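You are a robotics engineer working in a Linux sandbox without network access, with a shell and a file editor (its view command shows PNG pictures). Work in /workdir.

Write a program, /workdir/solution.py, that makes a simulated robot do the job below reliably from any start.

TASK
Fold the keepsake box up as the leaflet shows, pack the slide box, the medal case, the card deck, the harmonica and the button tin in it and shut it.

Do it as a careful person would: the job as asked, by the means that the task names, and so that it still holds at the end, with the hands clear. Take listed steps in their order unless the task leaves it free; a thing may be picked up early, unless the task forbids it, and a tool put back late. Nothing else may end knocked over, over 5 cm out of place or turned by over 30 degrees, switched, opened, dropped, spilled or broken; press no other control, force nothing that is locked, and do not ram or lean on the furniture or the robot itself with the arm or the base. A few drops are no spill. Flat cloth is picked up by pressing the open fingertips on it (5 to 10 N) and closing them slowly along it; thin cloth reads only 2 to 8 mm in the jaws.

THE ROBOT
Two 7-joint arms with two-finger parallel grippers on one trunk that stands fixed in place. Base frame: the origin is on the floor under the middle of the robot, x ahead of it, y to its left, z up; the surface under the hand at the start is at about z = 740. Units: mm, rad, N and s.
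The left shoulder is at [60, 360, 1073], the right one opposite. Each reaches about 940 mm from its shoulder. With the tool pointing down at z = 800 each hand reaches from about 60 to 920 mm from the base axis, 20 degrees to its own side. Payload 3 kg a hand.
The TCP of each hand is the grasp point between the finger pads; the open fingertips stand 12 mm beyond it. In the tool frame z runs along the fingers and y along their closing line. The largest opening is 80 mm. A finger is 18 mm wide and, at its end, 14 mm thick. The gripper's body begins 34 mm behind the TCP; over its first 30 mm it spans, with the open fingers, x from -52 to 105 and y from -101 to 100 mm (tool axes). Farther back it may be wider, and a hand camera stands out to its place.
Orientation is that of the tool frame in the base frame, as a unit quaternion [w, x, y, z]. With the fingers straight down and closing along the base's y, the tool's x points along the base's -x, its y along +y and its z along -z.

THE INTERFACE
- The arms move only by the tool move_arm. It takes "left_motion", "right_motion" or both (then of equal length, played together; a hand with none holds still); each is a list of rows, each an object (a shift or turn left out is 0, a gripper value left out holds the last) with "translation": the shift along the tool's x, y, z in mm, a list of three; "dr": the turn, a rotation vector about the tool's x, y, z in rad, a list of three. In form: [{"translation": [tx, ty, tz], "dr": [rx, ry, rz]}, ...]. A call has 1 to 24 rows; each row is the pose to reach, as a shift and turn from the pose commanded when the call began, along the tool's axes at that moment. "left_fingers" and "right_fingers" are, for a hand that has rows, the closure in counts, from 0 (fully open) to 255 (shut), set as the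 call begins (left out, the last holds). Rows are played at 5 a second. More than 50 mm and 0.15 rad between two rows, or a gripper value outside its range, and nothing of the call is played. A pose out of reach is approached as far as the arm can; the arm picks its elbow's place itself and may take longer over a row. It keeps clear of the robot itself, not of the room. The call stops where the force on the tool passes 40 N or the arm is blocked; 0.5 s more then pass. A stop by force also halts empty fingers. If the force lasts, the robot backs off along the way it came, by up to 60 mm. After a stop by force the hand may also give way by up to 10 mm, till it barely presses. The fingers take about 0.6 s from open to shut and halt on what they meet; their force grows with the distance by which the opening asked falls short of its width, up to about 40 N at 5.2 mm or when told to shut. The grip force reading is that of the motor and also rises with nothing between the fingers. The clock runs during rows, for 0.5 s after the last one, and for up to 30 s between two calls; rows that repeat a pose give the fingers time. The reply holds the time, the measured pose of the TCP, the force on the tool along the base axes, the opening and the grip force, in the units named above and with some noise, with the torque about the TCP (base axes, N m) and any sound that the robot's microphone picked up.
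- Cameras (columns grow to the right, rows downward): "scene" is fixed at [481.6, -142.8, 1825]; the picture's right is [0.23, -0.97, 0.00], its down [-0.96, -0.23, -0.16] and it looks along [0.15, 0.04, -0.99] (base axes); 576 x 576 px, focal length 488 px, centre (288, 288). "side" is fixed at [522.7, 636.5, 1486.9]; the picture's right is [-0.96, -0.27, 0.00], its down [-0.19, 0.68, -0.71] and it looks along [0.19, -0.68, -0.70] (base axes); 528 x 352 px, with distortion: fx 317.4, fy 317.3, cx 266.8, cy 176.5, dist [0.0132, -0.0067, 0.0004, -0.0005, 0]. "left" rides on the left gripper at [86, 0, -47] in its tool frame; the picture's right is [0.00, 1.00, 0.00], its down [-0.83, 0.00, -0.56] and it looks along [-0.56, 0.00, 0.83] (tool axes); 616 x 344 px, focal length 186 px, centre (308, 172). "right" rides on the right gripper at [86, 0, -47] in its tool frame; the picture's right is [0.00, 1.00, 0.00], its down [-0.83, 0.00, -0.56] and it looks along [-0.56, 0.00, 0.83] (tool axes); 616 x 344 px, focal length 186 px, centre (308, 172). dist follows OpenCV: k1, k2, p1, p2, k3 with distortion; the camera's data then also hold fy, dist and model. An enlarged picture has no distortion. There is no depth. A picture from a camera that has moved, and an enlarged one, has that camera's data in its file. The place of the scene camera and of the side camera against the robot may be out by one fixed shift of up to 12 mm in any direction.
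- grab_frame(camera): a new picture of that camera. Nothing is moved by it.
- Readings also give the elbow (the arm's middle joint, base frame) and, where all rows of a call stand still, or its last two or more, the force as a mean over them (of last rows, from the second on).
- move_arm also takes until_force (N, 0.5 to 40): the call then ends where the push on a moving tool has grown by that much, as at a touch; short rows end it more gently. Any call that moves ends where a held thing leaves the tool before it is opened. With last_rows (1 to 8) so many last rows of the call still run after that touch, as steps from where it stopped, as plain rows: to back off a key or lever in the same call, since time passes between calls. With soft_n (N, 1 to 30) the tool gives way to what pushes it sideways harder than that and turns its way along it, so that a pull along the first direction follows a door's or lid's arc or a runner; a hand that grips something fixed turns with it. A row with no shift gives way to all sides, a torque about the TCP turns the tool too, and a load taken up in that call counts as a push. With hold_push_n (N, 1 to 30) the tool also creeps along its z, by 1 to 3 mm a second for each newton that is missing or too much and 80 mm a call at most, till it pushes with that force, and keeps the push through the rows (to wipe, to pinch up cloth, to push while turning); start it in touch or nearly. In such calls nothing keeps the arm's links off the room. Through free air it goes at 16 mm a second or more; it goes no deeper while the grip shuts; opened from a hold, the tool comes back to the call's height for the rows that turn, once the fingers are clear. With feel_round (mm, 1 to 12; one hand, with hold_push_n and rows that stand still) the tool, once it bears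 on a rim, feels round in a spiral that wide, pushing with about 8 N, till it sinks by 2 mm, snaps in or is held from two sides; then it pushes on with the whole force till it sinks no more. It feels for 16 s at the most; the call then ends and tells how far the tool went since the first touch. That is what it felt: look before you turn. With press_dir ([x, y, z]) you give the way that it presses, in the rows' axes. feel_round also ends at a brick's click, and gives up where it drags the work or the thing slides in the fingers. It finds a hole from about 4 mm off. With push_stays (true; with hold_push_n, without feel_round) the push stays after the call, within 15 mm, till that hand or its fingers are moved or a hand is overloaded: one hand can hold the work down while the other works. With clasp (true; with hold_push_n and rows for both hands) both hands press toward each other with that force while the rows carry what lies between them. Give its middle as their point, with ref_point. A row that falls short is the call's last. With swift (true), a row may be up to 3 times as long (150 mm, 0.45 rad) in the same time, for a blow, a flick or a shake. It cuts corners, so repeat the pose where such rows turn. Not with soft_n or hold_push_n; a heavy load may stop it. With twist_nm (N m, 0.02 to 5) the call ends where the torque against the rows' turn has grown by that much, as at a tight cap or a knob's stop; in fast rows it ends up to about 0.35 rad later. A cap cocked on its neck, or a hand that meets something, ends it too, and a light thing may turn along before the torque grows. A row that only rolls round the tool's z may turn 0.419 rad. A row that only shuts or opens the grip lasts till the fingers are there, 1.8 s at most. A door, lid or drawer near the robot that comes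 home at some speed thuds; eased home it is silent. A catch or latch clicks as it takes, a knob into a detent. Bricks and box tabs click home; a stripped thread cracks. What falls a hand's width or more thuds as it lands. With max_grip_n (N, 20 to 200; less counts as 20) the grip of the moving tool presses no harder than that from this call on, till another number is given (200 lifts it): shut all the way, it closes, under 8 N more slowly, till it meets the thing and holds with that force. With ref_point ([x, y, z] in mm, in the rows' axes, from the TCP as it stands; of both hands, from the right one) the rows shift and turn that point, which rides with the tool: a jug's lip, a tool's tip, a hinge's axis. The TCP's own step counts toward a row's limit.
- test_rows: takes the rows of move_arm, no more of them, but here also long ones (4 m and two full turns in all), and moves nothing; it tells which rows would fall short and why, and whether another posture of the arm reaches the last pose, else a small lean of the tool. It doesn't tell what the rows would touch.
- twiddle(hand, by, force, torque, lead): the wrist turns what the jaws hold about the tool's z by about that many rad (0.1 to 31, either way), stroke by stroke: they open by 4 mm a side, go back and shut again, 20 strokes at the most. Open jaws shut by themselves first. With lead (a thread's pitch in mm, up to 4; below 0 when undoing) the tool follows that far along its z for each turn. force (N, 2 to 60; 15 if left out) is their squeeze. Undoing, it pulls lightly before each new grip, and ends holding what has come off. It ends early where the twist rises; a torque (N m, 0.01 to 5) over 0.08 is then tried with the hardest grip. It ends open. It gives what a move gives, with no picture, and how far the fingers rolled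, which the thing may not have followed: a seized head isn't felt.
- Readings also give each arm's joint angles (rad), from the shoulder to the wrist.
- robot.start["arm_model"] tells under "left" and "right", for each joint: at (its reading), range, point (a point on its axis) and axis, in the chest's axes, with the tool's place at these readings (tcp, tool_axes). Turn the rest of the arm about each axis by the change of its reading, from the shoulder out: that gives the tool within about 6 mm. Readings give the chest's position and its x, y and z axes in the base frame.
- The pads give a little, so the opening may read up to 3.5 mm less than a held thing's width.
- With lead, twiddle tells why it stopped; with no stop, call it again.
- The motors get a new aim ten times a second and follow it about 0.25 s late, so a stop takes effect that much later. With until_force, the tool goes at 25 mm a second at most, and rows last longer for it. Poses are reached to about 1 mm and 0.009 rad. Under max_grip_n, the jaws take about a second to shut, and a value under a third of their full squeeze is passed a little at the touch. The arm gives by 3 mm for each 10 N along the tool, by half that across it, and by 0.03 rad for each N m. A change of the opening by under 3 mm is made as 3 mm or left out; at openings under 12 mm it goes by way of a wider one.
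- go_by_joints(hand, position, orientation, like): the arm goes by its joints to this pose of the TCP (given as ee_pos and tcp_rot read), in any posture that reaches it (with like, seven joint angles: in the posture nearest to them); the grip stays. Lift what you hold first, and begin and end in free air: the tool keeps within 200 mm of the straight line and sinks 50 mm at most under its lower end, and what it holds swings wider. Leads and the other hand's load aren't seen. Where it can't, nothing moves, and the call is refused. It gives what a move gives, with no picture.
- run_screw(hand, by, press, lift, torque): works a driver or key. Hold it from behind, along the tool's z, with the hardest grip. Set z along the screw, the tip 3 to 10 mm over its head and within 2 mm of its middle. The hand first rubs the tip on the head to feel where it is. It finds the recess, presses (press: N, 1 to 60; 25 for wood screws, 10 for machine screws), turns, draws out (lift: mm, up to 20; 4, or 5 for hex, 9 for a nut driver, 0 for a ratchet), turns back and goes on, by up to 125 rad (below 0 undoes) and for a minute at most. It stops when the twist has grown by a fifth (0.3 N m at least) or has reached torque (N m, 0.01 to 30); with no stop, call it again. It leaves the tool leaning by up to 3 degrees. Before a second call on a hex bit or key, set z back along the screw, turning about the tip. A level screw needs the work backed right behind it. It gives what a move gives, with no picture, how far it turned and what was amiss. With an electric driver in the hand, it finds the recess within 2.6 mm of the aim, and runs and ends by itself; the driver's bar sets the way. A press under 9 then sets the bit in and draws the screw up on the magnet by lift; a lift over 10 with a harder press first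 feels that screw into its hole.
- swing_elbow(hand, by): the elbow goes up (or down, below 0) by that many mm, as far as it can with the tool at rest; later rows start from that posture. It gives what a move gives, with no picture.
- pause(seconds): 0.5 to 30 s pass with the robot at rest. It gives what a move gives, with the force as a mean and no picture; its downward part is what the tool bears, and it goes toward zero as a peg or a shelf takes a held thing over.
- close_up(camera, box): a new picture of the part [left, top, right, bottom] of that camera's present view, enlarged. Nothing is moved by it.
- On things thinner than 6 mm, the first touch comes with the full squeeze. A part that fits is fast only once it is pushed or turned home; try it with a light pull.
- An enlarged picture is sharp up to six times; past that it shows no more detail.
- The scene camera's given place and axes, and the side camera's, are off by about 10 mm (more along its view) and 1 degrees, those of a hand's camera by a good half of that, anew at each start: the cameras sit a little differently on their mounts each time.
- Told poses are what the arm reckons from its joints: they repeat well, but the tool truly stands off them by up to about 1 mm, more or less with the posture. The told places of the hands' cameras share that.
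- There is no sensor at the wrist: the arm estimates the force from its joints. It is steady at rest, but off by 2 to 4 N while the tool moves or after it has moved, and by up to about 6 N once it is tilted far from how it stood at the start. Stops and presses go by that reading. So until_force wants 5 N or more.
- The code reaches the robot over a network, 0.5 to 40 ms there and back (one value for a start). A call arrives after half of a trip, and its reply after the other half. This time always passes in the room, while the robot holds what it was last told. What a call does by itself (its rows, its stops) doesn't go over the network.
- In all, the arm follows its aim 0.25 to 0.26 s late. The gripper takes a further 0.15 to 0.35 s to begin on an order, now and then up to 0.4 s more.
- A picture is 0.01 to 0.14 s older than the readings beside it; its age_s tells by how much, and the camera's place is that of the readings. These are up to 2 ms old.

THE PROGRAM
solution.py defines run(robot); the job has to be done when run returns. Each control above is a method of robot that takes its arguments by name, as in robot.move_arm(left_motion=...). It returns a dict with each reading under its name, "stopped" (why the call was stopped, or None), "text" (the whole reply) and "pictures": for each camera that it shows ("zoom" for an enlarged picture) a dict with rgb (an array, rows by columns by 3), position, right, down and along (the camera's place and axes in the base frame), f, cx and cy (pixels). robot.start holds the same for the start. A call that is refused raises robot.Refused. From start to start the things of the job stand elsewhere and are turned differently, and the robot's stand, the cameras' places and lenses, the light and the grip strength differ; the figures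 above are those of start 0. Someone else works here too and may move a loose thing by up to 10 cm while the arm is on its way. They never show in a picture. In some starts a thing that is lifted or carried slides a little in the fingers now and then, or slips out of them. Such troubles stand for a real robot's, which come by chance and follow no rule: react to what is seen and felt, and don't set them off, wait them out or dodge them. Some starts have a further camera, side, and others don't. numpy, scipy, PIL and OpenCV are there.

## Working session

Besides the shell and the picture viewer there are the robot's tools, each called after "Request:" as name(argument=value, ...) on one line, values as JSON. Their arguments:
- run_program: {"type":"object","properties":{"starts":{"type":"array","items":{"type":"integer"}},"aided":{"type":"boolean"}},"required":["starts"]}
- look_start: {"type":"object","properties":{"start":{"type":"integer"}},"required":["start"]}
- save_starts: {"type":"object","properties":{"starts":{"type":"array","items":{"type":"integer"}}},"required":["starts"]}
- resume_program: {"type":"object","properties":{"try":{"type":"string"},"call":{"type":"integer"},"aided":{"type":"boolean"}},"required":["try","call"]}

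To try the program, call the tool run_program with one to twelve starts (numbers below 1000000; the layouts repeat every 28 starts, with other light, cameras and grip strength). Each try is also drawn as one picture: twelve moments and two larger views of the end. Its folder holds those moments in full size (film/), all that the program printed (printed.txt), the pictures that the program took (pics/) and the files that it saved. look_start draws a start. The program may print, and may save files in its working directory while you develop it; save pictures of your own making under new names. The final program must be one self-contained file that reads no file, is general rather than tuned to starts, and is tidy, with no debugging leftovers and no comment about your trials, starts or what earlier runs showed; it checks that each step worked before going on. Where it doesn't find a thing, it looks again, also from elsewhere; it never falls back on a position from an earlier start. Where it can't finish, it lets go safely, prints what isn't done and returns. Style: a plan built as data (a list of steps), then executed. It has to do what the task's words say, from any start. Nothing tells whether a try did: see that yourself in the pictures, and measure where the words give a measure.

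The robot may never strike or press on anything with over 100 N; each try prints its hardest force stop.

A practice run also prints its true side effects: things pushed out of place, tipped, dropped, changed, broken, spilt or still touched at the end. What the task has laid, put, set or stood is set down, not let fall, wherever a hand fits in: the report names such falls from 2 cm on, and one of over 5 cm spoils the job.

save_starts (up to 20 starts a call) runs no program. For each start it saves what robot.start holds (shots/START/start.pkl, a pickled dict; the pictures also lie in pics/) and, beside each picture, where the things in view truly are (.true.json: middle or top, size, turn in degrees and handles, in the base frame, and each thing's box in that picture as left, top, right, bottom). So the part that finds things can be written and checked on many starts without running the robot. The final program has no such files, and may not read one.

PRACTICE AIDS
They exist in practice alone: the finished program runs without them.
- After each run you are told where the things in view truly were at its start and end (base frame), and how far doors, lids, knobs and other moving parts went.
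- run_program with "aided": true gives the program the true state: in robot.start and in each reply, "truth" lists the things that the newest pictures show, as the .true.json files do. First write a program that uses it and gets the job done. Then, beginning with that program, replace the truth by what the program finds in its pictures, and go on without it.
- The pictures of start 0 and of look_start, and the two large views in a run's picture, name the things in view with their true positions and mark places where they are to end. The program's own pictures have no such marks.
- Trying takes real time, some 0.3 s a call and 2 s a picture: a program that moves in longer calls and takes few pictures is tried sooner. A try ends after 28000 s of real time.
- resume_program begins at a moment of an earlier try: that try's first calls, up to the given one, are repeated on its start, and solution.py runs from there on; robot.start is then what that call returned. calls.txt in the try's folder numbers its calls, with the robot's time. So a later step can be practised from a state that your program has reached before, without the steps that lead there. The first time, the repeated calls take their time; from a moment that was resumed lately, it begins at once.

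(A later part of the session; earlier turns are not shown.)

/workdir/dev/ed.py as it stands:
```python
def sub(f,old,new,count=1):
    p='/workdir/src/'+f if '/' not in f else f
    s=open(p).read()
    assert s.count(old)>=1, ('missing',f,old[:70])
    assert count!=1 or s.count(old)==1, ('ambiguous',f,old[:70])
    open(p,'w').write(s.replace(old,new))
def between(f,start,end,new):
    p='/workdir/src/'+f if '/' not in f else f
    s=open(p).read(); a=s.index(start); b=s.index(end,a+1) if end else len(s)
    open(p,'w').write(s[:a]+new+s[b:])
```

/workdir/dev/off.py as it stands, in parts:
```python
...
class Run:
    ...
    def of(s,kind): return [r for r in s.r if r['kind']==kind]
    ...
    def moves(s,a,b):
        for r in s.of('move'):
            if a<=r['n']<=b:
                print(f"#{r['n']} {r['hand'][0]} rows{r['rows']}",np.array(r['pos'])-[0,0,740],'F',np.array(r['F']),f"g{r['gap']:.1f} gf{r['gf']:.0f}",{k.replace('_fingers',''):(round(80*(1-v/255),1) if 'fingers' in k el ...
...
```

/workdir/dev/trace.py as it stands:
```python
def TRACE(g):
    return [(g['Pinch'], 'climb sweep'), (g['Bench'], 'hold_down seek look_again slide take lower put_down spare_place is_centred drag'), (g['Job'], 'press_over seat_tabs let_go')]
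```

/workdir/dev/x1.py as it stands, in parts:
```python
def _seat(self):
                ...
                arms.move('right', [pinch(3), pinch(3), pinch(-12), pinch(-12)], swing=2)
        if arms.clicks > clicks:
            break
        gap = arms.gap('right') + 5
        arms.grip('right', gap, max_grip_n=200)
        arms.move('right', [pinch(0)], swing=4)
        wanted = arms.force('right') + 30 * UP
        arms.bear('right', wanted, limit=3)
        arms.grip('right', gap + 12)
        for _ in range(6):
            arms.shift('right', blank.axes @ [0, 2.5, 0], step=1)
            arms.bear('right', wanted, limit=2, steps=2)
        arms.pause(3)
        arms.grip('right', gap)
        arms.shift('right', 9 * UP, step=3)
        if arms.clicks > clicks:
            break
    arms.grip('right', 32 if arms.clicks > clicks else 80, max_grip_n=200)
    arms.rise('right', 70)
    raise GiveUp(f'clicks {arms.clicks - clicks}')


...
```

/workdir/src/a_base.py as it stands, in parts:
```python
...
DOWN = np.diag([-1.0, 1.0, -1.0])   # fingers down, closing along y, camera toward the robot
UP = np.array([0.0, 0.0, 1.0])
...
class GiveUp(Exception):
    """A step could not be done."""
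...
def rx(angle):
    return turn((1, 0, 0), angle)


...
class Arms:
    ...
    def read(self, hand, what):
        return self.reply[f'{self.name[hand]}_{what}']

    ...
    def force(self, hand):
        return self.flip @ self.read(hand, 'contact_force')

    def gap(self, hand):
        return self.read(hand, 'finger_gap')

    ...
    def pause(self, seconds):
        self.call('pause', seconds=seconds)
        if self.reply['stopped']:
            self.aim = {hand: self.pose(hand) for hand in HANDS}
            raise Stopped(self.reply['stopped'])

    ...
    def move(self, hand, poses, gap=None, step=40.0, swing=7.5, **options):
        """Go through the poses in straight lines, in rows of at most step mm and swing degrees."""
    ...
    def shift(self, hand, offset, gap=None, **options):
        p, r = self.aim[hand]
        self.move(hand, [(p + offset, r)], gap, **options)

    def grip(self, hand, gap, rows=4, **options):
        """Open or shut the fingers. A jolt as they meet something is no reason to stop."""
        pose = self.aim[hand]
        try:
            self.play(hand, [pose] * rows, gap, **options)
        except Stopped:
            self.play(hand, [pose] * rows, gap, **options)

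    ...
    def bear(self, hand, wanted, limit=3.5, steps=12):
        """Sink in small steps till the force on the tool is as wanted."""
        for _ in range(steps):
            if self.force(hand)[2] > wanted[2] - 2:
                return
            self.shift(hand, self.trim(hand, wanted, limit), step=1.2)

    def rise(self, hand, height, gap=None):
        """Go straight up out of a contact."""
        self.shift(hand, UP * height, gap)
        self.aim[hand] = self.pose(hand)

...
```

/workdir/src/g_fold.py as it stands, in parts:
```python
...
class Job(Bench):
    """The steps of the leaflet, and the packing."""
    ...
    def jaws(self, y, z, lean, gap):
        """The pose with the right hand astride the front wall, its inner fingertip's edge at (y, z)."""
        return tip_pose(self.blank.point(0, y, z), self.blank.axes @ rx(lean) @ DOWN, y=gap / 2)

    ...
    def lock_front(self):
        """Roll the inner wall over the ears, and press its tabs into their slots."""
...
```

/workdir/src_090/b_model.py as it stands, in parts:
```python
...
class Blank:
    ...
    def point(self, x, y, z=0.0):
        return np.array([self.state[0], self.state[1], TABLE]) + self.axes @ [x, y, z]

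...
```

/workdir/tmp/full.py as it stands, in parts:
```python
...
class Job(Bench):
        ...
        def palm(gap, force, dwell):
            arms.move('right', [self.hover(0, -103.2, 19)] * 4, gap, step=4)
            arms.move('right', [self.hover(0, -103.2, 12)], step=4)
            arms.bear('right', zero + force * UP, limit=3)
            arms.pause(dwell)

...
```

```bash
cd /workdir/dev; python3 -c "
from off import *
R=Run('090_start9'); R.moves(453,546)" | cut -c1-200 | sed 's/NS=.*//'; grep -n "612\|641\|665" ../runs/093_start9/calls.txt | cut -c1-400
```

```text
#453 r rows3 [ 600.3 -209.    18.3] F [-0.9 -0.2  1. ] g79.5 gf0 {'right': 80.0} T 598 -29 1 
#454 r rows2 [ 600.1 -208.8   13.9] F [-1.5 -0.5  3.5] g79.5 gf0 {} T 598 -29 1 
#455 r rows2 [ 600.3 -208.7   13.8] F [-2.7 -1.   6.9] g79.5 gf0 {} T 598 -29 1 
#456 r rows4 [ 600.6 -206.8   14.1] F [-2.4 -2.8  7.1] g72.5 gf0 {'right': 72.5} T 598 -29 1 
#457 r rows2 [ 600.6 -206.8   14. ] F [-1.6 -5.3 13.1] g72.5 gf0 {} T 598 -29 1 
#458 r rows2 [ 600.6 -206.7   14. ] F [-2.8 -5.4 21.1] g72.5 gf0 {} T 598 -29 1 
#459 r rows2 [ 600.6 -206.7   14. ] F [-2.4 -4.8 25.2] g72.5 gf0 {} T 598 -29 1 
#460 r rows3 [ 600.6 -206.7   13.9] F [-3.1 -5.1 27.2] g72.2 gf12 {'right': 69.3} T 598 -29 1 
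#461 r rows3 [ 600.6 -206.3   15.2] F [-1.3 -3.6 22. ] g71.9 gf10 {} T 598 -29 1 WT=2 IW=2 
#462 r rows3 [ 600.6 -206.3   15.2] F [-0.3 -5.7 24.9] g71.9 gf13 {'right': 68.4} T 598 -29 1 WT=2 IW=1 
#463 r rows3 [ 600.5 -205.4   17. ] F [-1.6 -4.1 26.6] g71.9 gf12 {} T 598 -29 1 WT=4 IW=3 
#464 r rows3 [ 600.5 -205.4   17. ] F [-1.6 -3.7 26.6] g71.9 gf12 {'right': 68.1} T 598 -29 1 WT=4 IW=3 
#465 r rows3 [ 600.5 -204.8   18.7] F [ 0.4 -4.4 24.8] g71.6 gf11 {} T 598 -29 1 WT=6 IW=6 
#466 r rows3 [ 600.5 -204.9   18.6] F [-1.  -4.5 28.4] g71.6 gf11 {'right': 67.8} T 598 -29 1 WT=5 IW=6 
#467 r rows3 [ 600.5 -203.6   20.5] F [-0.3 -5.1 24.5] g71.3 gf10 {} T 598 -29 1 WT=8 IW=7 
#468 r rows3 [ 600.5 -203.7   20.4] F [-3. -4. 28.] g71.3 gf10 {'right': 67.5} T 598 -29 1 WT=8 IW=7 
#469 r rows3 [ 600.4 -202.6   22.5] F [ 2.7 -2.8 26.4] g70.8 gf8 {} T 598 -29 1 WT=10 IW=9 
#470 r rows3 [ 600.4 -202.5   22.6] F [-0.9 -4.7 28.7] g70.8 gf16 {'right': 66.8} T 598 -29 1 WT=10 IW=10 
#471 r rows3 [ 600.6 -201.    24.7] F [-1.5 -4.5 28.2] g70.2 gf14 {} T 598 -29 1 WT=12 IW=12 
#472 r rows3 [ 600.5 -199.3   26.5] F [ 2.1 -4.  27.5] g69.6 gf11 {} T 598 -29 1 WT=14 IW=14 
#473 r rows3 [ 600.4 -198.1   28.5] F [-1.2 -4.8 30.1] g68.7 gf8 {} T 598 -29 1 WT=16 IW=17 
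#474 r rows3 [ 600.3 -196.5   30. ] F [-0.7 -5.3 28.2] g68.1 gf4 {} T 598 -29 1 WT=17 IW=19 
#475 r rows3 [ 600.3 -196.3   30.3] F [-1.8 -4.1 29.6] g67.9 gf12 {'right': 64.9} T 598 -29 1 WT=17 IW=20 
#476 r rows3 [ 600.5 -194.5   31.8] F [ 1.4 -2.6 28.6] g66.7 gf8 {} T 598 -29 1 WT=18 IW=24 
#477 r rows3 [ 600.4 -192.7   33.1] F [ 1.7 -4.  29.2] g65.8 gf4 {} T 598 -29 1 WT=19 IW=27 
#479 r rows3 [ 600.3 -195.5   35. ] F [ 1.1 -0.9 24. ] g72.5 gf0 {'right': 73.7} T 598 -29 1 WT=5 IW=10 
#480 r rows3 [ 600.6 -198.    36.3] F [-0.1  0.1 22.5] g78.6 gf0 {'right': 80.0} T 598 -29 1 WT=5 IW=10 
#481 r rows3 [ 600.6 -198.    36.7] F [ 0.8  0.7 20.3] g78.9 gf0 {'right': 80.0} T 598 -29 1 WT=5 IW=10 
#482 r rows1 [ 599.4 -199.1   39.4] F [3.  1.8 4.6] g79.8 gf0 {} T 597 -30 1 WT=5 IW=10 
#483 r rows2 [ 598.2 -199.3   90.8] F [ 0.6 -1.3 -3.3] g80.0 gf0 {'right': 80.0} T 597 -31 1 WT=5 IW=10 
#484 r rows5 [599.  -17.6  94.5] F [ 0.9 -1.5 -0.1] g80.0 gf0 {'right': 80.0} T 597 -31 1 WT=5 
#487 r rows5 [ 599.2 -181.8   82.3] F [ 0.8 -0.1 -1.3] g80.0 gf0 {'right': 80.0} T 597 -31 1 WT=5 IW=10 
#490 r rows3 [ 598.5 -209.5   19.5] F [ 1.  -0.2  0.1] g80.0 gf0 {'right': 80.0} T 597 -31 1 WT=5 IW=10 
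#491 r rows2 [ 599.2 -208.9   14.2] F [0.8 0.2 3.4] g80.0 gf0 {} T 597 -31 1 WT=5 IW=10 
#492 r rows2 [ 599.2 -208.9   13.9] F [0.1 0.2 5.6] g80.0 gf0 {} T 597 -31 1 WT=5 IW=10 
#493 r rows4 [ 599.6 -208.4   14. ] F [ 2.  -1.6  5.4] g72.5 gf2 {'right': 72.5} T 597 -33 1 WT=5 IW=10 
#494 r rows2 [ 599.6 -208.1   13.8] F [ 0.2 -6.4 14.1] g72.5 gf2 {} T 597 -32 0 WT=5 IW=10 
#495 r rows2 [ 599.6 -208.    13.8] F [-1.5 -4.4 20.7] g72.5 gf2 {} T 597 -32 0 WT=5 IW=10 
#496 r rows2 [ 599.5 -208.    13.7] F [-1.  -3.9 24.5] g72.5 gf2 {} T 597 -32 0 WT=5 IW=10 
#497 r rows3 [ 599.5 -208.    13.7] F [-1.8 -4.1 26.6] g72.2 gf12 {'right': 69.3} T 597 -32 0 WT=5 IW=10 
#498 r rows3 [ 599.5 -207.1   15.4] F [ 2.1 -4.6 20.4] g71.6 gf10 {} T 597 -32 0 WT=6 IW=12 
#499 r rows3 [ 599.5 -207.    15.4] F [ 1.2 -4.5 24.3] g71.6 gf12 {'right': 68.4} T 597 -32 0 WT=6 IW=12 
#500 r rows3 [ 599.5 -206.3   17.1] F [ 1.2 -5.2 23.1] g71.0 gf10 {} T 597 -32 0 WT=8 IW=15 
#501 r rows3 [ 599.5 -206.2   17.1] F [-0.6 -5.6 26.8] g71.0 gf13 {'right': 67.8} T 597 -32 0 WT=8 IW=15 
#502 r rows3 [ 599.4 -205.3   18.8] F [-0.9 -2.8 26.8] g70.5 gf11 {} T 597 -32 0 WT=10 IW=17 
#503 r rows3 [ 599.4 -205.3   18.8] F [ 2.4 -1.7 24.1] g70.5 gf11 {'right': 67.5} T 597 -32 0 WT=10 IW=17 
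#504 r rows3 [ 599.2 -204.1   20.8] F [ 1.1 -6.5 26. ] g69.9 gf7 {} T 597 -32 0 WT=12 IW=20 
#505 r rows3 [ 599.2 -204.1   20.8] F [-0.2 -5.1 26.6] g69.9 gf12 {'right': 66.8} T 597 -32 0 WT=12 IW=20 
#506 r rows3 [ 599.3 -202.4   22.8] F [-1.4 -6.  27.7] g69.0 gf9 {} T 597 -32 0 WT=14 IW=23 
#507 r rows3 [ 599.2 -201.1   24.6] F [ 3.9 -4.9 25.4] g68.1 gf5 {} T 597 -32 0 WT=16 IW=25 
#508 r rows3 [ 599.2 -200.9   24.8] F [ 1.8 -3.  26.8] g67.6 gf11 {'right': 64.9} T 597 -32 0 WT=16 IW=26 
#509 r rows3 [ 599.2 -199.1   26.8] F [ 1.6 -5.4 28.2] g66.4 gf6 {} T 597 -32 0 WT=18 IW=29 
#510 r rows3 [ 599.1 -197.4   27.9] F [ 0.9 -5.1 26.8] g65.5 gf2 {} T 597 -32 0 WT=19 IW=32 
#511 r rows3 [ 599.3 -196.9   28.4] F [ 2.8 -4.1 28.7] g64.7 gf9 {'right': 62.4} T 597 -32 0 WT=19 IW=33 
#512 r rows3 [ 599.  -195.4   29.7] F [ 2.  -2.4 28. ] g63.8 gf5 {} T 597 -32 0 WT=19 IW=37 
#513 r rows3 [ 599.  -195.1   30. ] F [-0.8 -2.7 29.6] g63.2 gf10 {'right': 60.5} T 597 -32 0 WT=18 IW=39 
#514 r rows3 [ 599.1 -193.3   30.9] F [ 2.  -3.3 28.2] g61.8 gf4 {} T 597 -32 0 WT=18 IW=44 
#515 r rows3 [ 599.  -192.7   31.4] F [ 1.8 -2.7 29.1] g60.6 gf9 {'right': 58.7} T 597 -32 0 WT=17 IW=46 
#516 r rows3 [ 598.9 -190.8   32.4] F [ 0.9 -1.7 26.8] g59.2 gf3 {} T 597 -32 0 WT=17 IW=50 
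#518 r rows3 [ 599.1 -193.8   33.6] F [ 0.8  1.1 22.7] g66.4 gf0 {'right': 67.1} T 597 -32 0 WT=13 IW=39 
#519 r rows3 [ 599.2 -196.7   35.5] F [ 1.1  1.4 21.1] g73.1 gf0 {'right': 74.4} T 597 -32 0 WT=7 IW=26 
#520 r rows3 [ 598.9 -199.1   37.3] F [ 2.2  1.5 18.5] g78.9 gf0 {'right': 80.0} T 597 -32 0 WT=7 IW=26 
#521 r rows1 [ 596.4 -200.4   39.9] F [2.3 2.1 4.1] g80.0 gf0 {} T 595 -34 0 WT=7 IW=26 
#522 r rows2 [ 596.4 -200.3   92.5] F [ 0.9 -2.4 -1.8] g80.0 gf0 {'right': 80.0} T 595 -34 0 WT=7 IW=26 
#523 r rows5 [596.6 -17.2  94.7] F [-0.2  0.4  0. ] g80.0 gf0 {'right': 80.0} T 595 -34 0 WT=7 
#526 r rows5 [ 598.2 -183.1   83.4] F [ 0.   1.1 -0.8] g80.0 gf0 {'right': 80.0} T 595 -34 0 WT=7 IW=26 
#529 r rows3 [ 593.8 -208.8   18.7] F [ 0.4 -1.  -1.1] g80.0 gf0 {'right': 78.1} T 595 -34 0 WT=7 IW=26 
#530 r rows2 [ 594.8 -207.8   14.4] F [ 0.5 -0.4  1.1] g80.0 gf0 {} T 595 -34 0 WT=7 IW=26 
#531 r rows2 [ 594.8 -207.8   14.2] F [1.5 0.  2.5] g80.0 gf0 {} T 595 -34 0 WT=7 IW=26 
#532 r rows2 [ 594.8 -207.8   13.9] F [-2.4 -1.4 11.5] g80.0 gf0 {} T 595 -34 0 WT=7 IW=26 
#533 r rows3 [ 594.7 -202.6   18. ] F [-2.7 -4.1  9. ] g65.5 gf0 {'right': 66.2} T 595 -36 0 WT=9 IW=28 
#534 r rows3 [ 594.8 -200.4   21.6] F [-1.7 -6.9 12.9] g65.0 gf0 {'right': 64.0} T 595 -36 0 WT=12 IW=34 
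#535 r rows3 [ 594.6 -196.5   24.8] F [ 3.4 -5.7 15.5] g60.3 gf0 {'right': 61.2} T 595 -36 0 WT=16 IW=42 
#536 r rows3 [ 594.9 -192.7   27.9] F [-0.5 -6.2 13.9] g56.5 gf0 {'right': 57.7} T 595 -36 0 FW=1 WT=19 IW=48 
#537 r rows3 [ 594.7 -188.6   29.9] F [ 0.4 -5.9 15.8] g52.5 gf0 {'right': 53.6} T 595 -36 0 WT=22 IW=56 
#538 r rows3 [ 595.  -184.3   30.1] F [ 2.  -5.6 18.1] g45.8 gf0 {'right': 46.4} T 595 -36 0 WT=24 IW=67 
#539 r rows3 [ 595.1 -181.    28.4] F [ 0.9 -4.7 17.7] g36.2 gf0 {'right': 37.0} T 595 -37 0 WT=24 IW=78 
#540 r rows3 [ 595.2 -178.3   26.3] F [ 0.4 -7.1 18.2] g28.7 gf0 {'right': 29.2} T 595 -37 0 WT=22 IW=91 
#541 r rows3 [ 595.  -176.    25.5] F [-1.  -4.7 15.4] g22.6 gf0 {'right': 22.6} T 595 -37 0 WT=21 IW=101 
#543 r rows3 [ 595.6 -180.4   29.5] F [3.2 0.5 7.7] g39.1 gf0 {'right': 39.2} T 596 -34 0 WT=14 IW=84 
#544 r rows3 [ 596.  -186.1   33.1] F [3.8 1.7 9.1] g54.5 gf0 {'right': 54.9} T 597 -33 0 WT=11 IW=69 
#545 r rows3 [ 596.  -188.8   34.8] F [1.6 2.7 8.9] g62.1 gf0 {'right': 63.1} T 597 -32 0 WT=10 IW=58 
#546 r rows1 [ 594.7 -191.1   39.6] F [ 0.7 -0.5 -3. ] g62.6 gf0 {} T 596 -34 0 WT=10 IW=58 
459:459 612.2 s move_arm
481:481 641.7 s move_arm
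504:504 665.9 s move_arm
612:612 815.2 s move_arm
641:641 858.9 s move_arm
665:665 899.6 s move_arm
```

```bash
cd /workdir; python3 - <<'EOF'
import sys; sys.path.insert(0,'/workdir/dev')
from ed import *
sub('/workdir/dev/x1.py',"""        arms.grip('right', gap + 12)
        for _ in range(6):
            arms.shift('right', blank.axes @ [0, 2.5, 0], step=1)
""","""        for wider in (4, 8, 12, 12, 12, 12):
            arms.shift('right', blank.axes @ [0, 3, 0], gap + wider, step=1)
""")
sub('/workdir/dev/x1.py',"""        arms.grip('right', gap)
        arms.shift""","""        arms.shift('right', 2 * UP, gap, step=0.5)
        arms.shift""")
EOF
python3 dev/mk.py resume=090_start9:13 until="raise the far wing" extra=x1.py
```

```text
resume 090_start9 call 585 roll the inner wall into its slots
```

Request:
resume_program(try="090_start9", call=585, aided=true)

```text
start 9: the program ran to its end; ended at 914 s after 85 calls; force stops 0; side effects: none; picture: runs/094_start9/film.png
truly, at the start (base frame, mm): keepsake box middle [686.0, -140.0, 741.0], turned 17.0 degrees; slide box middle [682.0, 366.0, 750.0], turned 25.0 degrees; keepsake box inside top [685.0, -138.0, 743.0], turned 17.0 degrees; medal case middle [798.0, 274.0, 750.0], turned -54.0 degrees; card deck middle [608.0, -513.0, 749.0], turned -35.0 degrees; harmonica middle [704.0, -427.0, 749.0], turned 4.0 degrees; button tin middle [855.0, -440.0, 750.0], turned 39.0 degrees; keepsake box left front ear middle [604.0, -304.0, 741.0], turned to -0.0 degrees (shut 90.0, open 0.0); keepsake box lid middle [608.0, 107.0, 741.0], turned to 0.0 degrees (shut 90.0, open 0.0); keepsake box left side middle [564.0, -178.0, 741.0], turned to 0.0 degrees (shut 90.0, open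 0.0); keepsake box lid flap middle [572.0, 224.0, 741.0], turned to 0.0 degrees (shut 90.0, open 0.0); keepsake box right lid wing middle [719.0, 146.0, 741.0], turned to 0.0 degrees (shut 90.0, open 0.0); keepsake box left lid wing middle [495.0, 76.0, 741.0], turned to 0.0 degrees (shut 90.0, open 0.0); keepsake box back wall middle [646.0, -14.0, 741.0], turned to -0.0 degrees (shut 90.0, open 0.0); keepsake box right back ear middle [767.0, 24.0, 741.0], turned to 0.0 degrees (shut 90.0, open 0.0); keepsake box left back ear middle [525.0, -52.0, 741.0], turned to 0.0 degrees (shut 90.0, open 0.0)
truly, at the end (base frame, mm): keepsake box middle [594.0, -18.0, 742.0], turned 0.0 degrees; slide box middle [680.0, 470.0, 750.0], turned 1.0 degrees; keepsake box inside top [594.0, -17.0, 743.0], turned 0.0 degrees; medal case middle [803.0, 410.0, 750.0], turned 0.0 degrees; card deck middle [608.0, -513.0, 749.0], turned -35.0 degrees; harmonica middle [704.0, -427.0, 749.0], turned 4.0 degrees; button tin middle [855.0, -440.0, 750.0], turned 39.0 degrees; keepsake box inner wall middle [593.0, -131.0, 792.0], turned to 75.9 degrees (shut 90.0, open 0.0); keepsake box wall top middle [593.0, -156.0, 785.0], turned to 44.3 degrees (shut 90.0, open 0.0); keepsake box front wall middle [593.0, -141.0, 762.0], turned to 52.3 degrees (shut 90.0, open 0.0); keepsake box left front ear middle [521.0, -122.0, 767.0], turned to 87.6 degrees (shut 90.0, open 0.0); keepsake box right front ear middle [665.0, -123.0, 767.0], turned to 87.6 degrees (shut 90.0, open 0.0); keepsake box lid middle [595.0, 241.0, 741.0], turned to 0.0 degrees (shut 90.0, open 0.0); keepsake box back wall middle [595.0, 114.0, 742.0], turned to -0.0 degrees (shut 90.0, open 0.0); keepsake box left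 side middle [492.0, -18.0, 767.0], turned to 90.3 degrees (shut 90.0, open 0.0); keepsake box right back ear middle [667.0, 87.0, 767.0], turned to 85.7 degrees (shut 90.0, open 0.0)
truly, parts that move: keepsake box left front ear turns from 90 (shut) to 0 (open) degrees: -0 at the start, -0 to 96 on the way, 87.6 at the end; keepsake box lid turns from 90 (shut) to 0 (open) degrees: 0 at the start, -3.2 to 0.3 on the way, 0 at the end; keepsake box left side turns from 90 (shut) to 0 (open) degrees: 0 at the start, 0 to 90.3 on the way, 90.3 at the end; keepsake box lid flap turns from 90 (shut) to 0 (open) degrees: 0 at the start, 0 to 0 on the way, 0 at the end; keepsake box right lid wing turns from 90 (shut) to 0 (open) degrees: 0 at the start, 0 to 0.1 on the way, 0.1 at the end; keepsake box left lid wing turns from 90 (shut) to 0 (open) degrees: 0 at the start, 0 to 0 on the way, 0 at the end; keepsake box back wall turns from 90 (shut) to 0 (open) degrees: -0 at the start, -4.2 to 1.2 on the way, -0 at the end; keepsake box right back ear turns from 90 (shut) to 0 (open) degrees: 0 at the start, 0 to 86.6 on the way, 85.7 at the end
GAVE UP roll the inner wall into its slots clicks 0 call 670 t 914
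```

```bash
cd /workdir/dev; python3 -c "
from off import *
R=Run('094_start9'); R.moves(598,720)" | cut -c1-200 | sed 's/NS=.*//'
```

```text
#598 r rows5 [ 596.3 -124.8   29.2] F [-0.1 -0.6 -0.9] g34.5 gf2 {'right': 35.1} T 596 -32 0 FW=90 WT=17 IW=129 
#599 r rows8 [ 596.  -135.5   25.7] F [ 0.   0.6 -1.2] g26.7 gf23 {'max_grip_n': 24, 'right': 0.0} T 596 -40 0 FW=90 WT=26 IW=131 
#600 r rows18 [ 596.3 -135.4   25.8] F [ 0.4 -1.9 -1.1] g25.2 gf22 {} T 596 -38 0 tilt1 FW=90 WT=29 IW=131 BW=-2 
#601 r rows18 [ 596.2 -135.5   26. ] F [-0.1  0.1 -0.2] g24.6 gf24 {} T 596 -38 0 tilt2 FW=90 WT=30 IW=131 BW=-3 LID=-2 
#602 r rows4 [ 596.  -135.3   26.3] F [ 0.   0.9 -1.5] g28.4 gf10 {'max_grip_n': 200, 'right': 29.5} T 597 -40 0 tilt1 FW=90 WT=21 IW=134 BW=-2 
#603 r rows3 [ 595.7 -135.1   25.8] F [ 0.1 -0.4 -2.8] g28.1 gf8 {} T 596 -38 0 tilt8 FW=90 WT=21 IW=133 BW=-3 LID=-2 
#604 r rows3 [ 595.7 -135.6   24.5] F [1.5 1.3 0.4] g27.8 gf8 {} T 595 -39 0 tilt7 FW=90 WT=21 IW=133 BW=-3 LID=-2 
#605 r rows3 [ 595.6 -135.7   24.4] F [1.  1.1 6.2] g27.8 gf8 {} T 595 -39 0 tilt7 FW=90 WT=21 IW=133 BW=-3 LID=-2 
#606 r rows3 [ 595.5 -135.7   24.4] F [-4.  -0.1 16.3] g27.8 gf8 {} T 595 -39 0 tilt7 FW=90 WT=21 IW=133 BW=-3 LID=-2 
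#607 r rows3 [ 595.3 -135.7   24.4] F [-2.  -1.3 20.6] g27.8 gf8 {} T 595 -39 0 tilt7 FW=90 WT=21 IW=133 BW=-3 LID=-2 
#608 r rows2 [ 594.7 -133.1   24.6] F [-3.8  3.  24.3] g31.0 gf1 {} T 595 -38 0 tilt3 FW=89 WT=23 IW=127 BW=-3 LID=-2 
#609 r rows1 [ 594.8 -132.8   24.7] F [ 0.9  2.6 24.8] g31.0 gf1 {} T 595 -38 0 tilt3 FW=89 WT=23 IW=126 BW=-3 LID=-2 
#610 r rows1 [ 594.9 -134.4   24.5] F [-2.7  0.3 29. ] g29.3 gf6 {} T 595 -39 0 tilt5 FW=89 WT=23 IW=129 BW=-4 LID=-2 
#611 r rows3 [ 594.9 -130.9   24.6] F [-1.2 -0.6 27.9] g33.6 gf1 {'right': 33.6} T 595 -38 0 FW=88 WT=24 IW=122 
#612 r rows3 [ 594.8 -128.2   24.7] F [-1.7 -1.6 28. ] g37.7 gf0 {'right': 37.6} T 595 -38 0 FW=90 WT=24 IW=116 
#613 r rows3 [ 595.  -127.8   24.7] F [-4.4 -7.  28.9] g41.8 gf1 {'right': 41.7} T 595 -38 0 FW=90 WT=27 IW=110 
#614 r rows3 [ 594.9 -126.8   24.6] F [ -5.4 -10.6  29.4] g41.8 gf1 {'right': 41.7} T 595 -38 0 FW=91 WT=32 IW=104 
#615 r rows3 [ 595.3 -119.2   24.4] F [ 1.2 -0.3 24.6] g41.8 gf0 {'right': 41.7} T 596 -31 -1 FW=90 WT=36 IW=100 
#616 r rows1 [ 595.3 -119.2   24.4] F [ 0.  -0.3 26.4] g41.8 gf0 {} T 596 -31 -1 FW=90 WT=36 IW=100 
#617 r rows3 [ 595.5 -118.5   24.4] F [-1.  -4.4 27.4] g41.8 gf0 {'right': 41.7} T 596 -31 -1 FW=90 WT=39 IW=96 
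#619 r rows4 [ 595.  -121.4   23.9] F [ 0.4 -0.8  0. ] g27.3 gf8 {'right': 29.5} T 595 -24 0 tilt8 FW=90 WT=27 IW=130 BW=-4 LID=-3 
#620 r rows1 [ 595.7 -119.8   24.1] F [-2.9 -8.6 27.3] g25.2 gf22 {'right': 29.5} T 595 -21 0 tilt10 FW=90 WT=27 IW=132 BW=-3 LID=-3 
#621 r rows3 [ 593.2 -117.4   24.6] F [-0.5 -1.2 10. ] g27.8 gf7 {} T 593 -20 0 tilt7 FW=90 WT=28 IW=128 BW=-4 LID=-3 
#622 r rows11 [ 596.8 -134.6   26. ] F [ 0.1 -1.4  0.6] g13.6 gf18 {'max_grip_n': 24, 'right': 0.0} T 596 -33 0 tilt1 FW=91 WT=52 IW=124 
#623 r rows18 [ 596.8 -135.1   27.1] F [-1.5  0.3  1.2] g11.3 gf26 {} T 597 -32 0 tilt1 FW=90 WT=60 IW=120 BW=1 
#624 r rows18 [ 596.3 -134.9   26.6] F [ 0.5 -1.4  2.7] g11.3 gf27 {} T 597 -32 0 tilt1 FW=90 WT=60 IW=119 BW=1 
#625 r rows4 [ 596.1 -134.9   25.9] F [-0.2 -0.4  0.6] g17.4 gf3 {'max_grip_n': 200, 'right': 16.3} T 596 -35 0 FW=90 WT=49 IW=124 
#626 r rows3 [ 596.2 -134.8   25.5] F [ 0.4 -0.4  0.6] g15.4 gf3 {} T 596 -34 0 FW=90 WT=50 IW=123 
#627 r rows3 [ 595.3 -135.8   25.9] F [ 0.   1.3 -2. ] g14.8 gf1 {} T 595 -35 0 FW=90 WT=49 IW=122 
#628 r rows3 [ 594.8 -136.3   24.8] F [0.9 1.8 0.7] g14.8 gf2 {} T 595 -35 0 FW=90 WT=49 IW=123 
#629 r rows3 [ 594.9 -136.4   23.8] F [-2.7 -0.1  6.9] g14.8 gf2 {} T 595 -36 0 FW=90 WT=49 IW=122 
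#630 r rows3 [ 595.  -136.3   23.6] F [-2.1 -1.8 12.4] g15.1 gf2 {} T 595 -36 0 FW=90 WT=51 IW=120 
#631 r rows3 [ 595.1 -136.3   23.4] F [-2.  -1.6 18.2] g15.4 gf4 {} T 595 -36 0 FW=90 WT=54 IW=117 
#632 r rows3 [ 595.1 -136.3   23.3] F [-1.9  0.6 22.1] g15.4 gf4 {} T 595 -36 0 FW=90 WT=55 IW=116 
#633 r rows2 [ 595.1 -136.1   23. ] F [-1.1  1.2 25.6] g15.4 gf4 {} T 595 -36 0 FW=90 WT=57 IW=114 
#634 r rows1 [ 595.1 -136.1   22.9] F [-1.8  0.8 27.8] g15.7 gf5 {} T 595 -36 0 FW=90 WT=58 IW=113 
#635 r rows3 [ 595.1 -134.1   21.1] F [ 3.4 -0.7 23.4] g20.6 gf0 {'right': 20.4} T 595 -36 0 FW=90 WT=76 IW=90 
#636 r rows2 [ 595.1 -134.1   21.1] F [ 1.2 -0.6 25.9] g20.6 gf0 {} T 595 -36 0 FW=90 WT=77 IW=90 
#637 r rows1 [ 595.1 -134.2   21.1] F [-0.7  0.3 28.3] g20.6 gf0 {} T 595 -36 0 FW=90 WT=77 IW=90 
#638 r rows3 [ 595.1 -133.8   21. ] F [-0.4 -5.3 29. ] g24.6 gf0 {'right': 24.2} T 595 -36 0 FW=90 WT=77 IW=90 
#639 r rows3 [ 595.1 -133.6   21. ] F [ -1.6 -11.   29.7] g28.7 gf0 {'right': 28.2} T 595 -36 0 FW=91 WT=77 IW=89 
#640 r rows3 [ 595.7 -130.5   20.9] F [ -2.8 -11.9  29.5] g28.7 gf0 {'right': 28.2} T 596 -33 0 FW=91 WT=78 IW=88 
#641 r rows3 [ 595.6 -126.    21. ] F [ -2.5 -12.3  30.1] g28.7 gf0 {'right': 28.2} T 596 -29 0 FW=91 WT=78 IW=88 
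#642 r rows3 [ 595.6 -124.4   20.7] F [ -2.6 -14.4  29.7] g28.7 gf0 {'right': 28.2} T 596 -27 0 FW=91 WT=79 IW=87 
#644 r rows4 [ 595.5 -123.1   20.8] F [  1.5 -12.7  23.2] g19.7 gf24 {'right': 16.3} T 596 -25 0 FW=90 WT=79 IW=88 
#645 r rows3 [ 591.6 -121.1   22.4] F [ 1.  -2.5  0.2] g16.2 gf2 {} T 593 -21 -1 FW=89 WT=65 IW=106 
#646 r rows1 [ 591.9 -120.7   22.2] F [-1.5 -5.9  9.3] g16.8 gf3 {} T 593 -21 0 FW=90 WT=66 IW=105 
#647 r rows10 [ 596.1 -134.6   26.4] F [0.2 0.7 1.7] g11.6 gf26 {'max_grip_n': 24, 'right': 0.0} T 596 -32 0 tilt1 FW=90 WT=70 IW=110 BW=1 
#648 r rows18 [ 596.2 -134.9   26.8] F [ 0.4 -0.5  1.9] g11.6 gf27 {} T 597 -32 0 tilt1 FW=90 WT=66 IW=114 BW=1 
#649 r rows18 [ 595.8 -135.1   26.9] F [ 0.6 -0.6  0.6] g11.6 gf26 {} T 597 -33 0 tilt1 FW=90 WT=65 IW=115 BW=1 
#650 r rows4 [ 596.1 -135.3   25.4] F [ 0.4 -1.  -1. ] g16.8 gf2 {'max_grip_n': 200, 'right': 16.6} T 597 -34 0 tilt1 FW=90 WT=63 IW=112 
#651 r rows3 [ 595.6 -135.4   25.6] F [ 0.4  1.  -1.7] g16.8 gf1 {} T 597 -35 0 FW=89 WT=61 IW=108 
#652 r rows3 [ 595.8 -135.4   23.3] F [0.8 0.6 1.5] g16.8 gf1 {} T 597 -35 0 FW=89 WT=61 IW=109 
#653 r rows3 [ 595.2 -135.4   22.6] F [1.5 1.8 5.9] g16.8 gf1 {} T 596 -36 0 FW=89 WT=62 IW=109 
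#654 r rows3 [ 595.4 -135.3   22.2] F [-1.1  0.4 12.4] g17.1 gf2 {} T 596 -36 0 FW=89 WT=66 IW=105 
#655 r rows3 [ 595.6 -135.4   22.1] F [-0.5  1.1 16.4] g17.4 gf3 {} T 596 -36 0 FW=89 WT=68 IW=102 
#656 r rows3 [ 595.5 -135.5   21.4] F [ 0.   1.1 22.7] g17.4 gf4 {} T 596 -35 0 FW=89 WT=74 IW=97 
#657 r rows2 [ 595.6 -135.5   21.3] F [-1.1  0.7 25.5] g17.4 gf5 {} T 596 -35 0 FW=89 WT=75 IW=96 
#658 r rows1 [ 595.6 -135.5   21.3] F [ 0.7  1.6 26.7] g17.4 gf4 {} T 596 -35 0 FW=89 WT=75 IW=96 
#659 r rows3 [ 595.3 -134.5   21.4] F [-0.4 -3.8 27.7] g20.6 gf0 {'right': 20.7} T 596 -35 0 FW=89 WT=75 IW=95 
#660 r rows3 [ 595.5 -133.4   21.4] F [-2.2 -9.5 28.6] g24.4 gf0 {'right': 24.5} T 596 -35 0 FW=90 WT=73 IW=97 
#661 r rows3 [ 596.3 -130.7   21.5] F [ -3.1 -11.3  28.8] g28.4 gf0 {'right': 28.5} T 597 -33 0 FW=90 WT=73 IW=97 
#662 r rows3 [ 596.  -127.6   21.4] F [ -0.9 -10.1  27.2] g28.4 gf0 {'right': 28.5} T 597 -30 0 FW=90 WT=73 IW=97 
#663 r rows3 [ 596.2 -124.4   21.4] F [  1.3 -10.9  26.7] g28.4 gf0 {'right': 28.5} T 597 -27 0 FW=91 WT=73 IW=96 
#664 r rows3 [ 596.4 -120.3   21.4] F [ 0.4 -9.  27. ] g28.4 gf0 {'right': 28.5} T 597 -23 0 FW=90 WT=74 IW=96 
#666 r rows4 [ 596.5 -120.5   21.2] F [ 3.2 -8.6 22.9] g18.3 gf14 {'right': 16.6} T 597 -21 0 FW=89 WT=77 IW=92 
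#667 r rows3 [ 592.3 -118.6   22.5] F [ 0.9 -0.8  2.5] g16.5 gf1 {} T 594 -18 0 FW=89 WT=65 IW=106 
#668 r rows1 [ 592.6 -118.6   22.5] F [ 1.2 -0.9  7. ] g16.5 gf1 {} T 594 -18 0 FW=89 WT=65 IW=106 
#669 r rows4 [ 592.6 -118.6   22.4] F [ 1.3 -0.2  0.5] g80.0 gf0 {'max_grip_n': 200, 'right': 80.0} T 594 -18 0 FW=52 WT=44 IW=76 
#670 r rows2 [ 591.2 -119.8   89.4] F [ 1.8  1.1 -1.9] g80.0 gf0 {} T 594 -18 0 FW=52 WT=44 IW=76 
```

```bash
cd /workdir/dev; cat > tabs.py <<'EOF'
from off import *
import re
for d in sorted(sum((glob.glob(f'/workdir/runs/{a}_start*') for a in sys.argv[1:]),[])):
    L=open(d+'/log.txt').read()
    m=re.search(r'#(\d+) \S+ +> seat_tabs',L)
    if not m: continue
    a=int(m.group(1)); b=int(re.search(r'#(\d+) \S+ +< seat_tabs',L).group(1))
    cl=[int(x) for x in re.findall(r'#(\d+) \S+ +extra .*click',L)]
    R=Run(os.path.basename(d)); o=[]
    for r in R.of('move'):
        if a<r['n']<=b and (r['rows']>4 or r['n'] in cl):
            g=lambda k:(re.search(k+r'=(-?\d+)',r['truth']) or [0,'0'])[1]
            o.append(f"{'*' if r['n'] in cl else ''}g{r['gap']:.0f}:{g('WT')}+{g('IW')}")
    print(os.path.basename(d),' '.join(o))
EOF
python3 tabs.py 087 088 090
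```

```text
087_start1 g35:98+53 g27:92+68 *g12:80+100 g32:90+89
087_start2 g35:98+52 g27:94+65 g21:76+91 *g12:80+100 g32:90+89
087_start4 g36:98+51 g26:90+70 g16:69+104 *g12:80+100 g32:90+89
087_start6 g35:98+51 g28:96+62 g24:85+78 *g12:80+101 g32:90+89
087_start7 g35:98+52 g26:86+75 *g12:80+100 g32:90+89
087_start8 g34:98+52 g28:96+62 g22:79+87 *g12:80+100 g32:90+89
088_start0 g36:97+56 g24:83+83 g24:81+85 g23:80+87 g22:78+90 g22:77+92 g32:87+66
088_start10 g36:97+53 g28:94+64 g12:73+107 *g12:80+101 g32:90+89
088_start11 g33:97+57 g27:94+67 g20:75+93 *g12:80+100 g32:90+89
088_start12 g35:98+53 g26:94+66 g21:78+88 *g12:81+99 g32:90+89
088_start13 g36:98+51 g26:88+72 g12:78+102 *g12:80+100 g32:90+89
088_start28 g36:98+50 g26:89+72 *g12:80+100 g32:90+89
088_start36 g36:96+56 g13:70+110 *g12:80+101 g32:90+89
088_start5 g35:98+52 g18:71+100 *g12:81+100 g32:90+89
088_start7 g36:98+51 g27:91+68 g12:72+108 *g12:80+100 g32:90+89
088_start9 g34:98+54 g26:91+68 *g12:80+101 g32:90+89
090_start0 g36:98+52 g23:80+85 *g12:81+100 g32:90+89
090_start1 g35:98+52 g12:70+110 *g12:80+101 g32:90+89
090_start2 g36:98+51 g27:94+66 g12:71+109 *g12:80+100 g32:90+89
090_start3 g36:98+52 g28:94+65 g24:82+81 g12:71+109 *g12:80+100 g32:90+89
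090_start4 g36:98+51 g24:81+83 *g12:80+100 g32:90+89
090_start40 g36:98+52 g28:96+63 g23:80+84 *g12:80+100 g32:90+89
090_start6 g36:97+55 g26:88+72 g12:72+108 *g12:80+100 g32:90+89
090_start7 g35:97+55 g24:80+84 *g12:80+100 g32:90+89
090_start8 g36:98+53 g26:92+69 g12:78+102 *g12:82+98 g32:91+88
090_start9 g34:19+130 g24:33+129 g12:59+120 g11:60+119 g11:61+119 g11:61+119
```

```bash
cd /workdir; python3 - <<'EOF'
import sys; sys.path.insert(0,'/workdir/dev')
from ed import *
between('g_fold.py',"    def seat_tabs(self):","    def lock_front(self):",'''    def astride(self, lean):
        """The pose with the double wall deep between the fingers."""
        return self.blank.point(0, -103.2, 26), self.blank.axes @ rx(lean) @ DOWN

    def press_wall(self, gap, strokes=0):
        """Press on the double wall with the palm. Each stroke draws its top inward, while the fingers give way."""
        arms = self.arms
        arms.grip('right', gap, max_grip_n=200)
        arms.move('right', [self.astride(0)], swing=4)
        wanted = arms.force('right') + 28 * UP
        arms.bear('right', wanted, limit=3)
        for stroke in range(1, strokes + 1):
            arms.shift('right', self.blank.axes @ [0, 3, 0], gap + 4 * min(stroke, 3), step=1)
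            arms.bear('right', wanted, limit=2, steps=2)
        arms.pause(3)
        arms.shift('right', UP * (self.astride(0)[0] - arms.aim['right'][0])[2], gap, step=4)

    def seat_tabs(self):
        """Pinch the double wall and rock the hand, which works the tabs into their slots; True if they click."""
        arms = self.arms
        clicks = arms.clicks
        arms.move('right', [self.jaws(-78, 14, -12, 35)], gap=35, step=8, swing=3.5)
        for _ in range(4):
            arms.move('right', [self.astride(-12)] * 5, gap=0, step=3, max_grip_n=24)
            for _ in range(4):
                if arms.clicks == clicks:
                    arms.move('right', [self.astride(lean) for lean in (3, 3, -12, -12)], swing=2)
            if arms.clicks == clicks and arms.gap('right') > 14:
                self.press_wall(arms.gap('right') + 6, strokes=6)
            elif arms.clicks == clicks:
                self.press_wall(15, strokes=2)
                self.press_wall(10)
                self.press_wall(13)
            if arms.clicks > clicks:
                self.press_wall(32)
                break
        else:
            arms.grip('right', 80)
        arms.rise('right', 70)
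        return arms.clicks > clicks

''')
between('g_fold.py',"# The palm's presses on the double wall","# The tucking in of the flap","")
EOF
cat > dev/x1.py <<'EOF'


_lock = Job.seat_tabs
def _seat(self):
    if not _lock(self):
        raise GiveUp('no click')
    return True
Job.seat_tabs = _seat
Job.let_go = lambda self: None
EOF
python3 dev/mk.py resume=090_start9:13 until="raise the far wing" extra=x1.py
```

```text
resume 090_start9 call 585 roll the inner wall into its slots
```

Request:
resume_program(try="090_start9", call=585, aided=true)

```text
start 9: the program ran to its end; ended at 955 s after 117 calls; force stops 0; side effects: none; picture: runs/095_start9/film.png
truly, at the start (base frame, mm): keepsake box middle [686.0, -140.0, 741.0], turned 17.0 degrees; slide box middle [682.0, 366.0, 750.0], turned 25.0 degrees; keepsake box inside top [685.0, -138.0, 743.0], turned 17.0 degrees; medal case middle [798.0, 274.0, 750.0], turned -54.0 degrees; card deck middle [608.0, -513.0, 749.0], turned -35.0 degrees; harmonica middle [704.0, -427.0, 749.0], turned 4.0 degrees; button tin middle [855.0, -440.0, 750.0], turned 39.0 degrees; keepsake box left front ear middle [604.0, -304.0, 741.0], turned to -0.0 degrees (shut 90.0, open 0.0); keepsake box lid middle [608.0, 107.0, 741.0], turned to 0.0 degrees (shut 90.0, open 0.0); keepsake box left side middle [564.0, -178.0, 741.0], turned to 0.0 degrees (shut 90.0, open 0.0); keepsake box lid flap middle [572.0, 224.0, 741.0], turned to 0.0 degrees (shut 90.0, open 0.0); keepsake box right lid wing middle [719.0, 146.0, 741.0], turned to 0.0 degrees (shut 90.0, open 0.0); keepsake box left lid wing middle [495.0, 76.0, 741.0], turned to 0.0 degrees (shut 90.0, open 0.0); keepsake box back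 wall middle [646.0, -14.0, 741.0], turned to -0.0 degrees (shut 90.0, open 0.0); keepsake box right back ear middle [767.0, 24.0, 741.0], turned to 0.0 degrees (shut 90.0, open 0.0); keepsake box left back ear middle [525.0, -52.0, 741.0], turned to 0.0 degrees (shut 90.0, open 0.0)
truly, at the end (base frame, mm): keepsake box middle [591.0, -35.0, 742.0], turned 0.0 degrees; slide box middle [680.0, 470.0, 750.0], turned 1.0 degrees; keepsake box inside top [591.0, -33.0, 743.0], turned 0.0 degrees; medal case middle [803.0, 410.0, 750.0], turned 0.0 degrees; card deck middle [608.0, -513.0, 749.0], turned -35.0 degrees; harmonica middle [704.0, -427.0, 749.0], turned 4.0 degrees; button tin middle [855.0, -440.0, 750.0], turned 39.0 degrees; keepsake box wall top middle [591.0, -138.0, 793.0], turned to 80.6 degrees (shut 90.0, open 0.0); keepsake box front wall middle [591.0, -141.0, 767.0], turned to 89.5 degrees (shut 90.0, open 0.0); keepsake box inner wall middle [591.0, -134.0, 769.0], turned to 98.5 degrees (shut 90.0, open 0.0); keepsake box lid middle [592.0, 225.0, 741.0], turned to 0.0 degrees (shut 90.0, open 0.0); keepsake box right front ear middle [664.0, -138.0, 768.0], turned to 89.6 degrees (shut 90.0, open 0.0); keepsake box left front ear middle [519.0, -138.0, 767.0], turned to 89.6 degrees (shut 90.0, open 0.0); keepsake box back wall middle [592.0, 98.0, 742.0], turned to -0.1 degrees (shut 90.0, open 0.0); keepsake box right back ear middle [665.0, 70.0, 768.0], turned to 86.0 degrees (shut 90.0, open 0.0); keepsake box left back ear middle [518.0, 71.0, 767.0], turned to 86.4 degrees (shut 90.0, open 0.0)
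truly, parts that move: keepsake box left front ear turns from 90 (shut) to 0 (open) degrees: -0 at the start, -0 to 90.1 on the way, 89.6 at the end; keepsake box lid turns from 90 (shut) to 0 (open) degrees: 0 at the start, -0.3 to 0.7 on the way, 0 at the end; keepsake box left side turns from 90 (shut) to 0 (open) degrees: 0 at the start, 0 to 89.4 on the way, 89.4 at the end; keepsake box lid flap turns from 90 (shut) to 0 (open) degrees: 0 at the start, 0 to 0 on the way, 0 at the end; keepsake box right lid wing turns from 90 (shut) to 0 (open) degrees: 0 at the start, 0 to 0.2 on the way, 0.2 at the end; keepsake box left lid wing turns from 90 (shut) to 0 (open) degrees: 0 at the start, 0 to 0 on the way, 0 at the end; keepsake box back wall turns from 90 (shut) to 0 (open) degrees: -0 at the start, -1.3 to 1.5 on the way, -0.1 at the end; keepsake box right back ear turns from 90 (shut) to 0 (open) degrees: 0 at the start, 0 to 86.6 on the way, 86 at the end
until raise the far wing call 702 t 955 real 324
```

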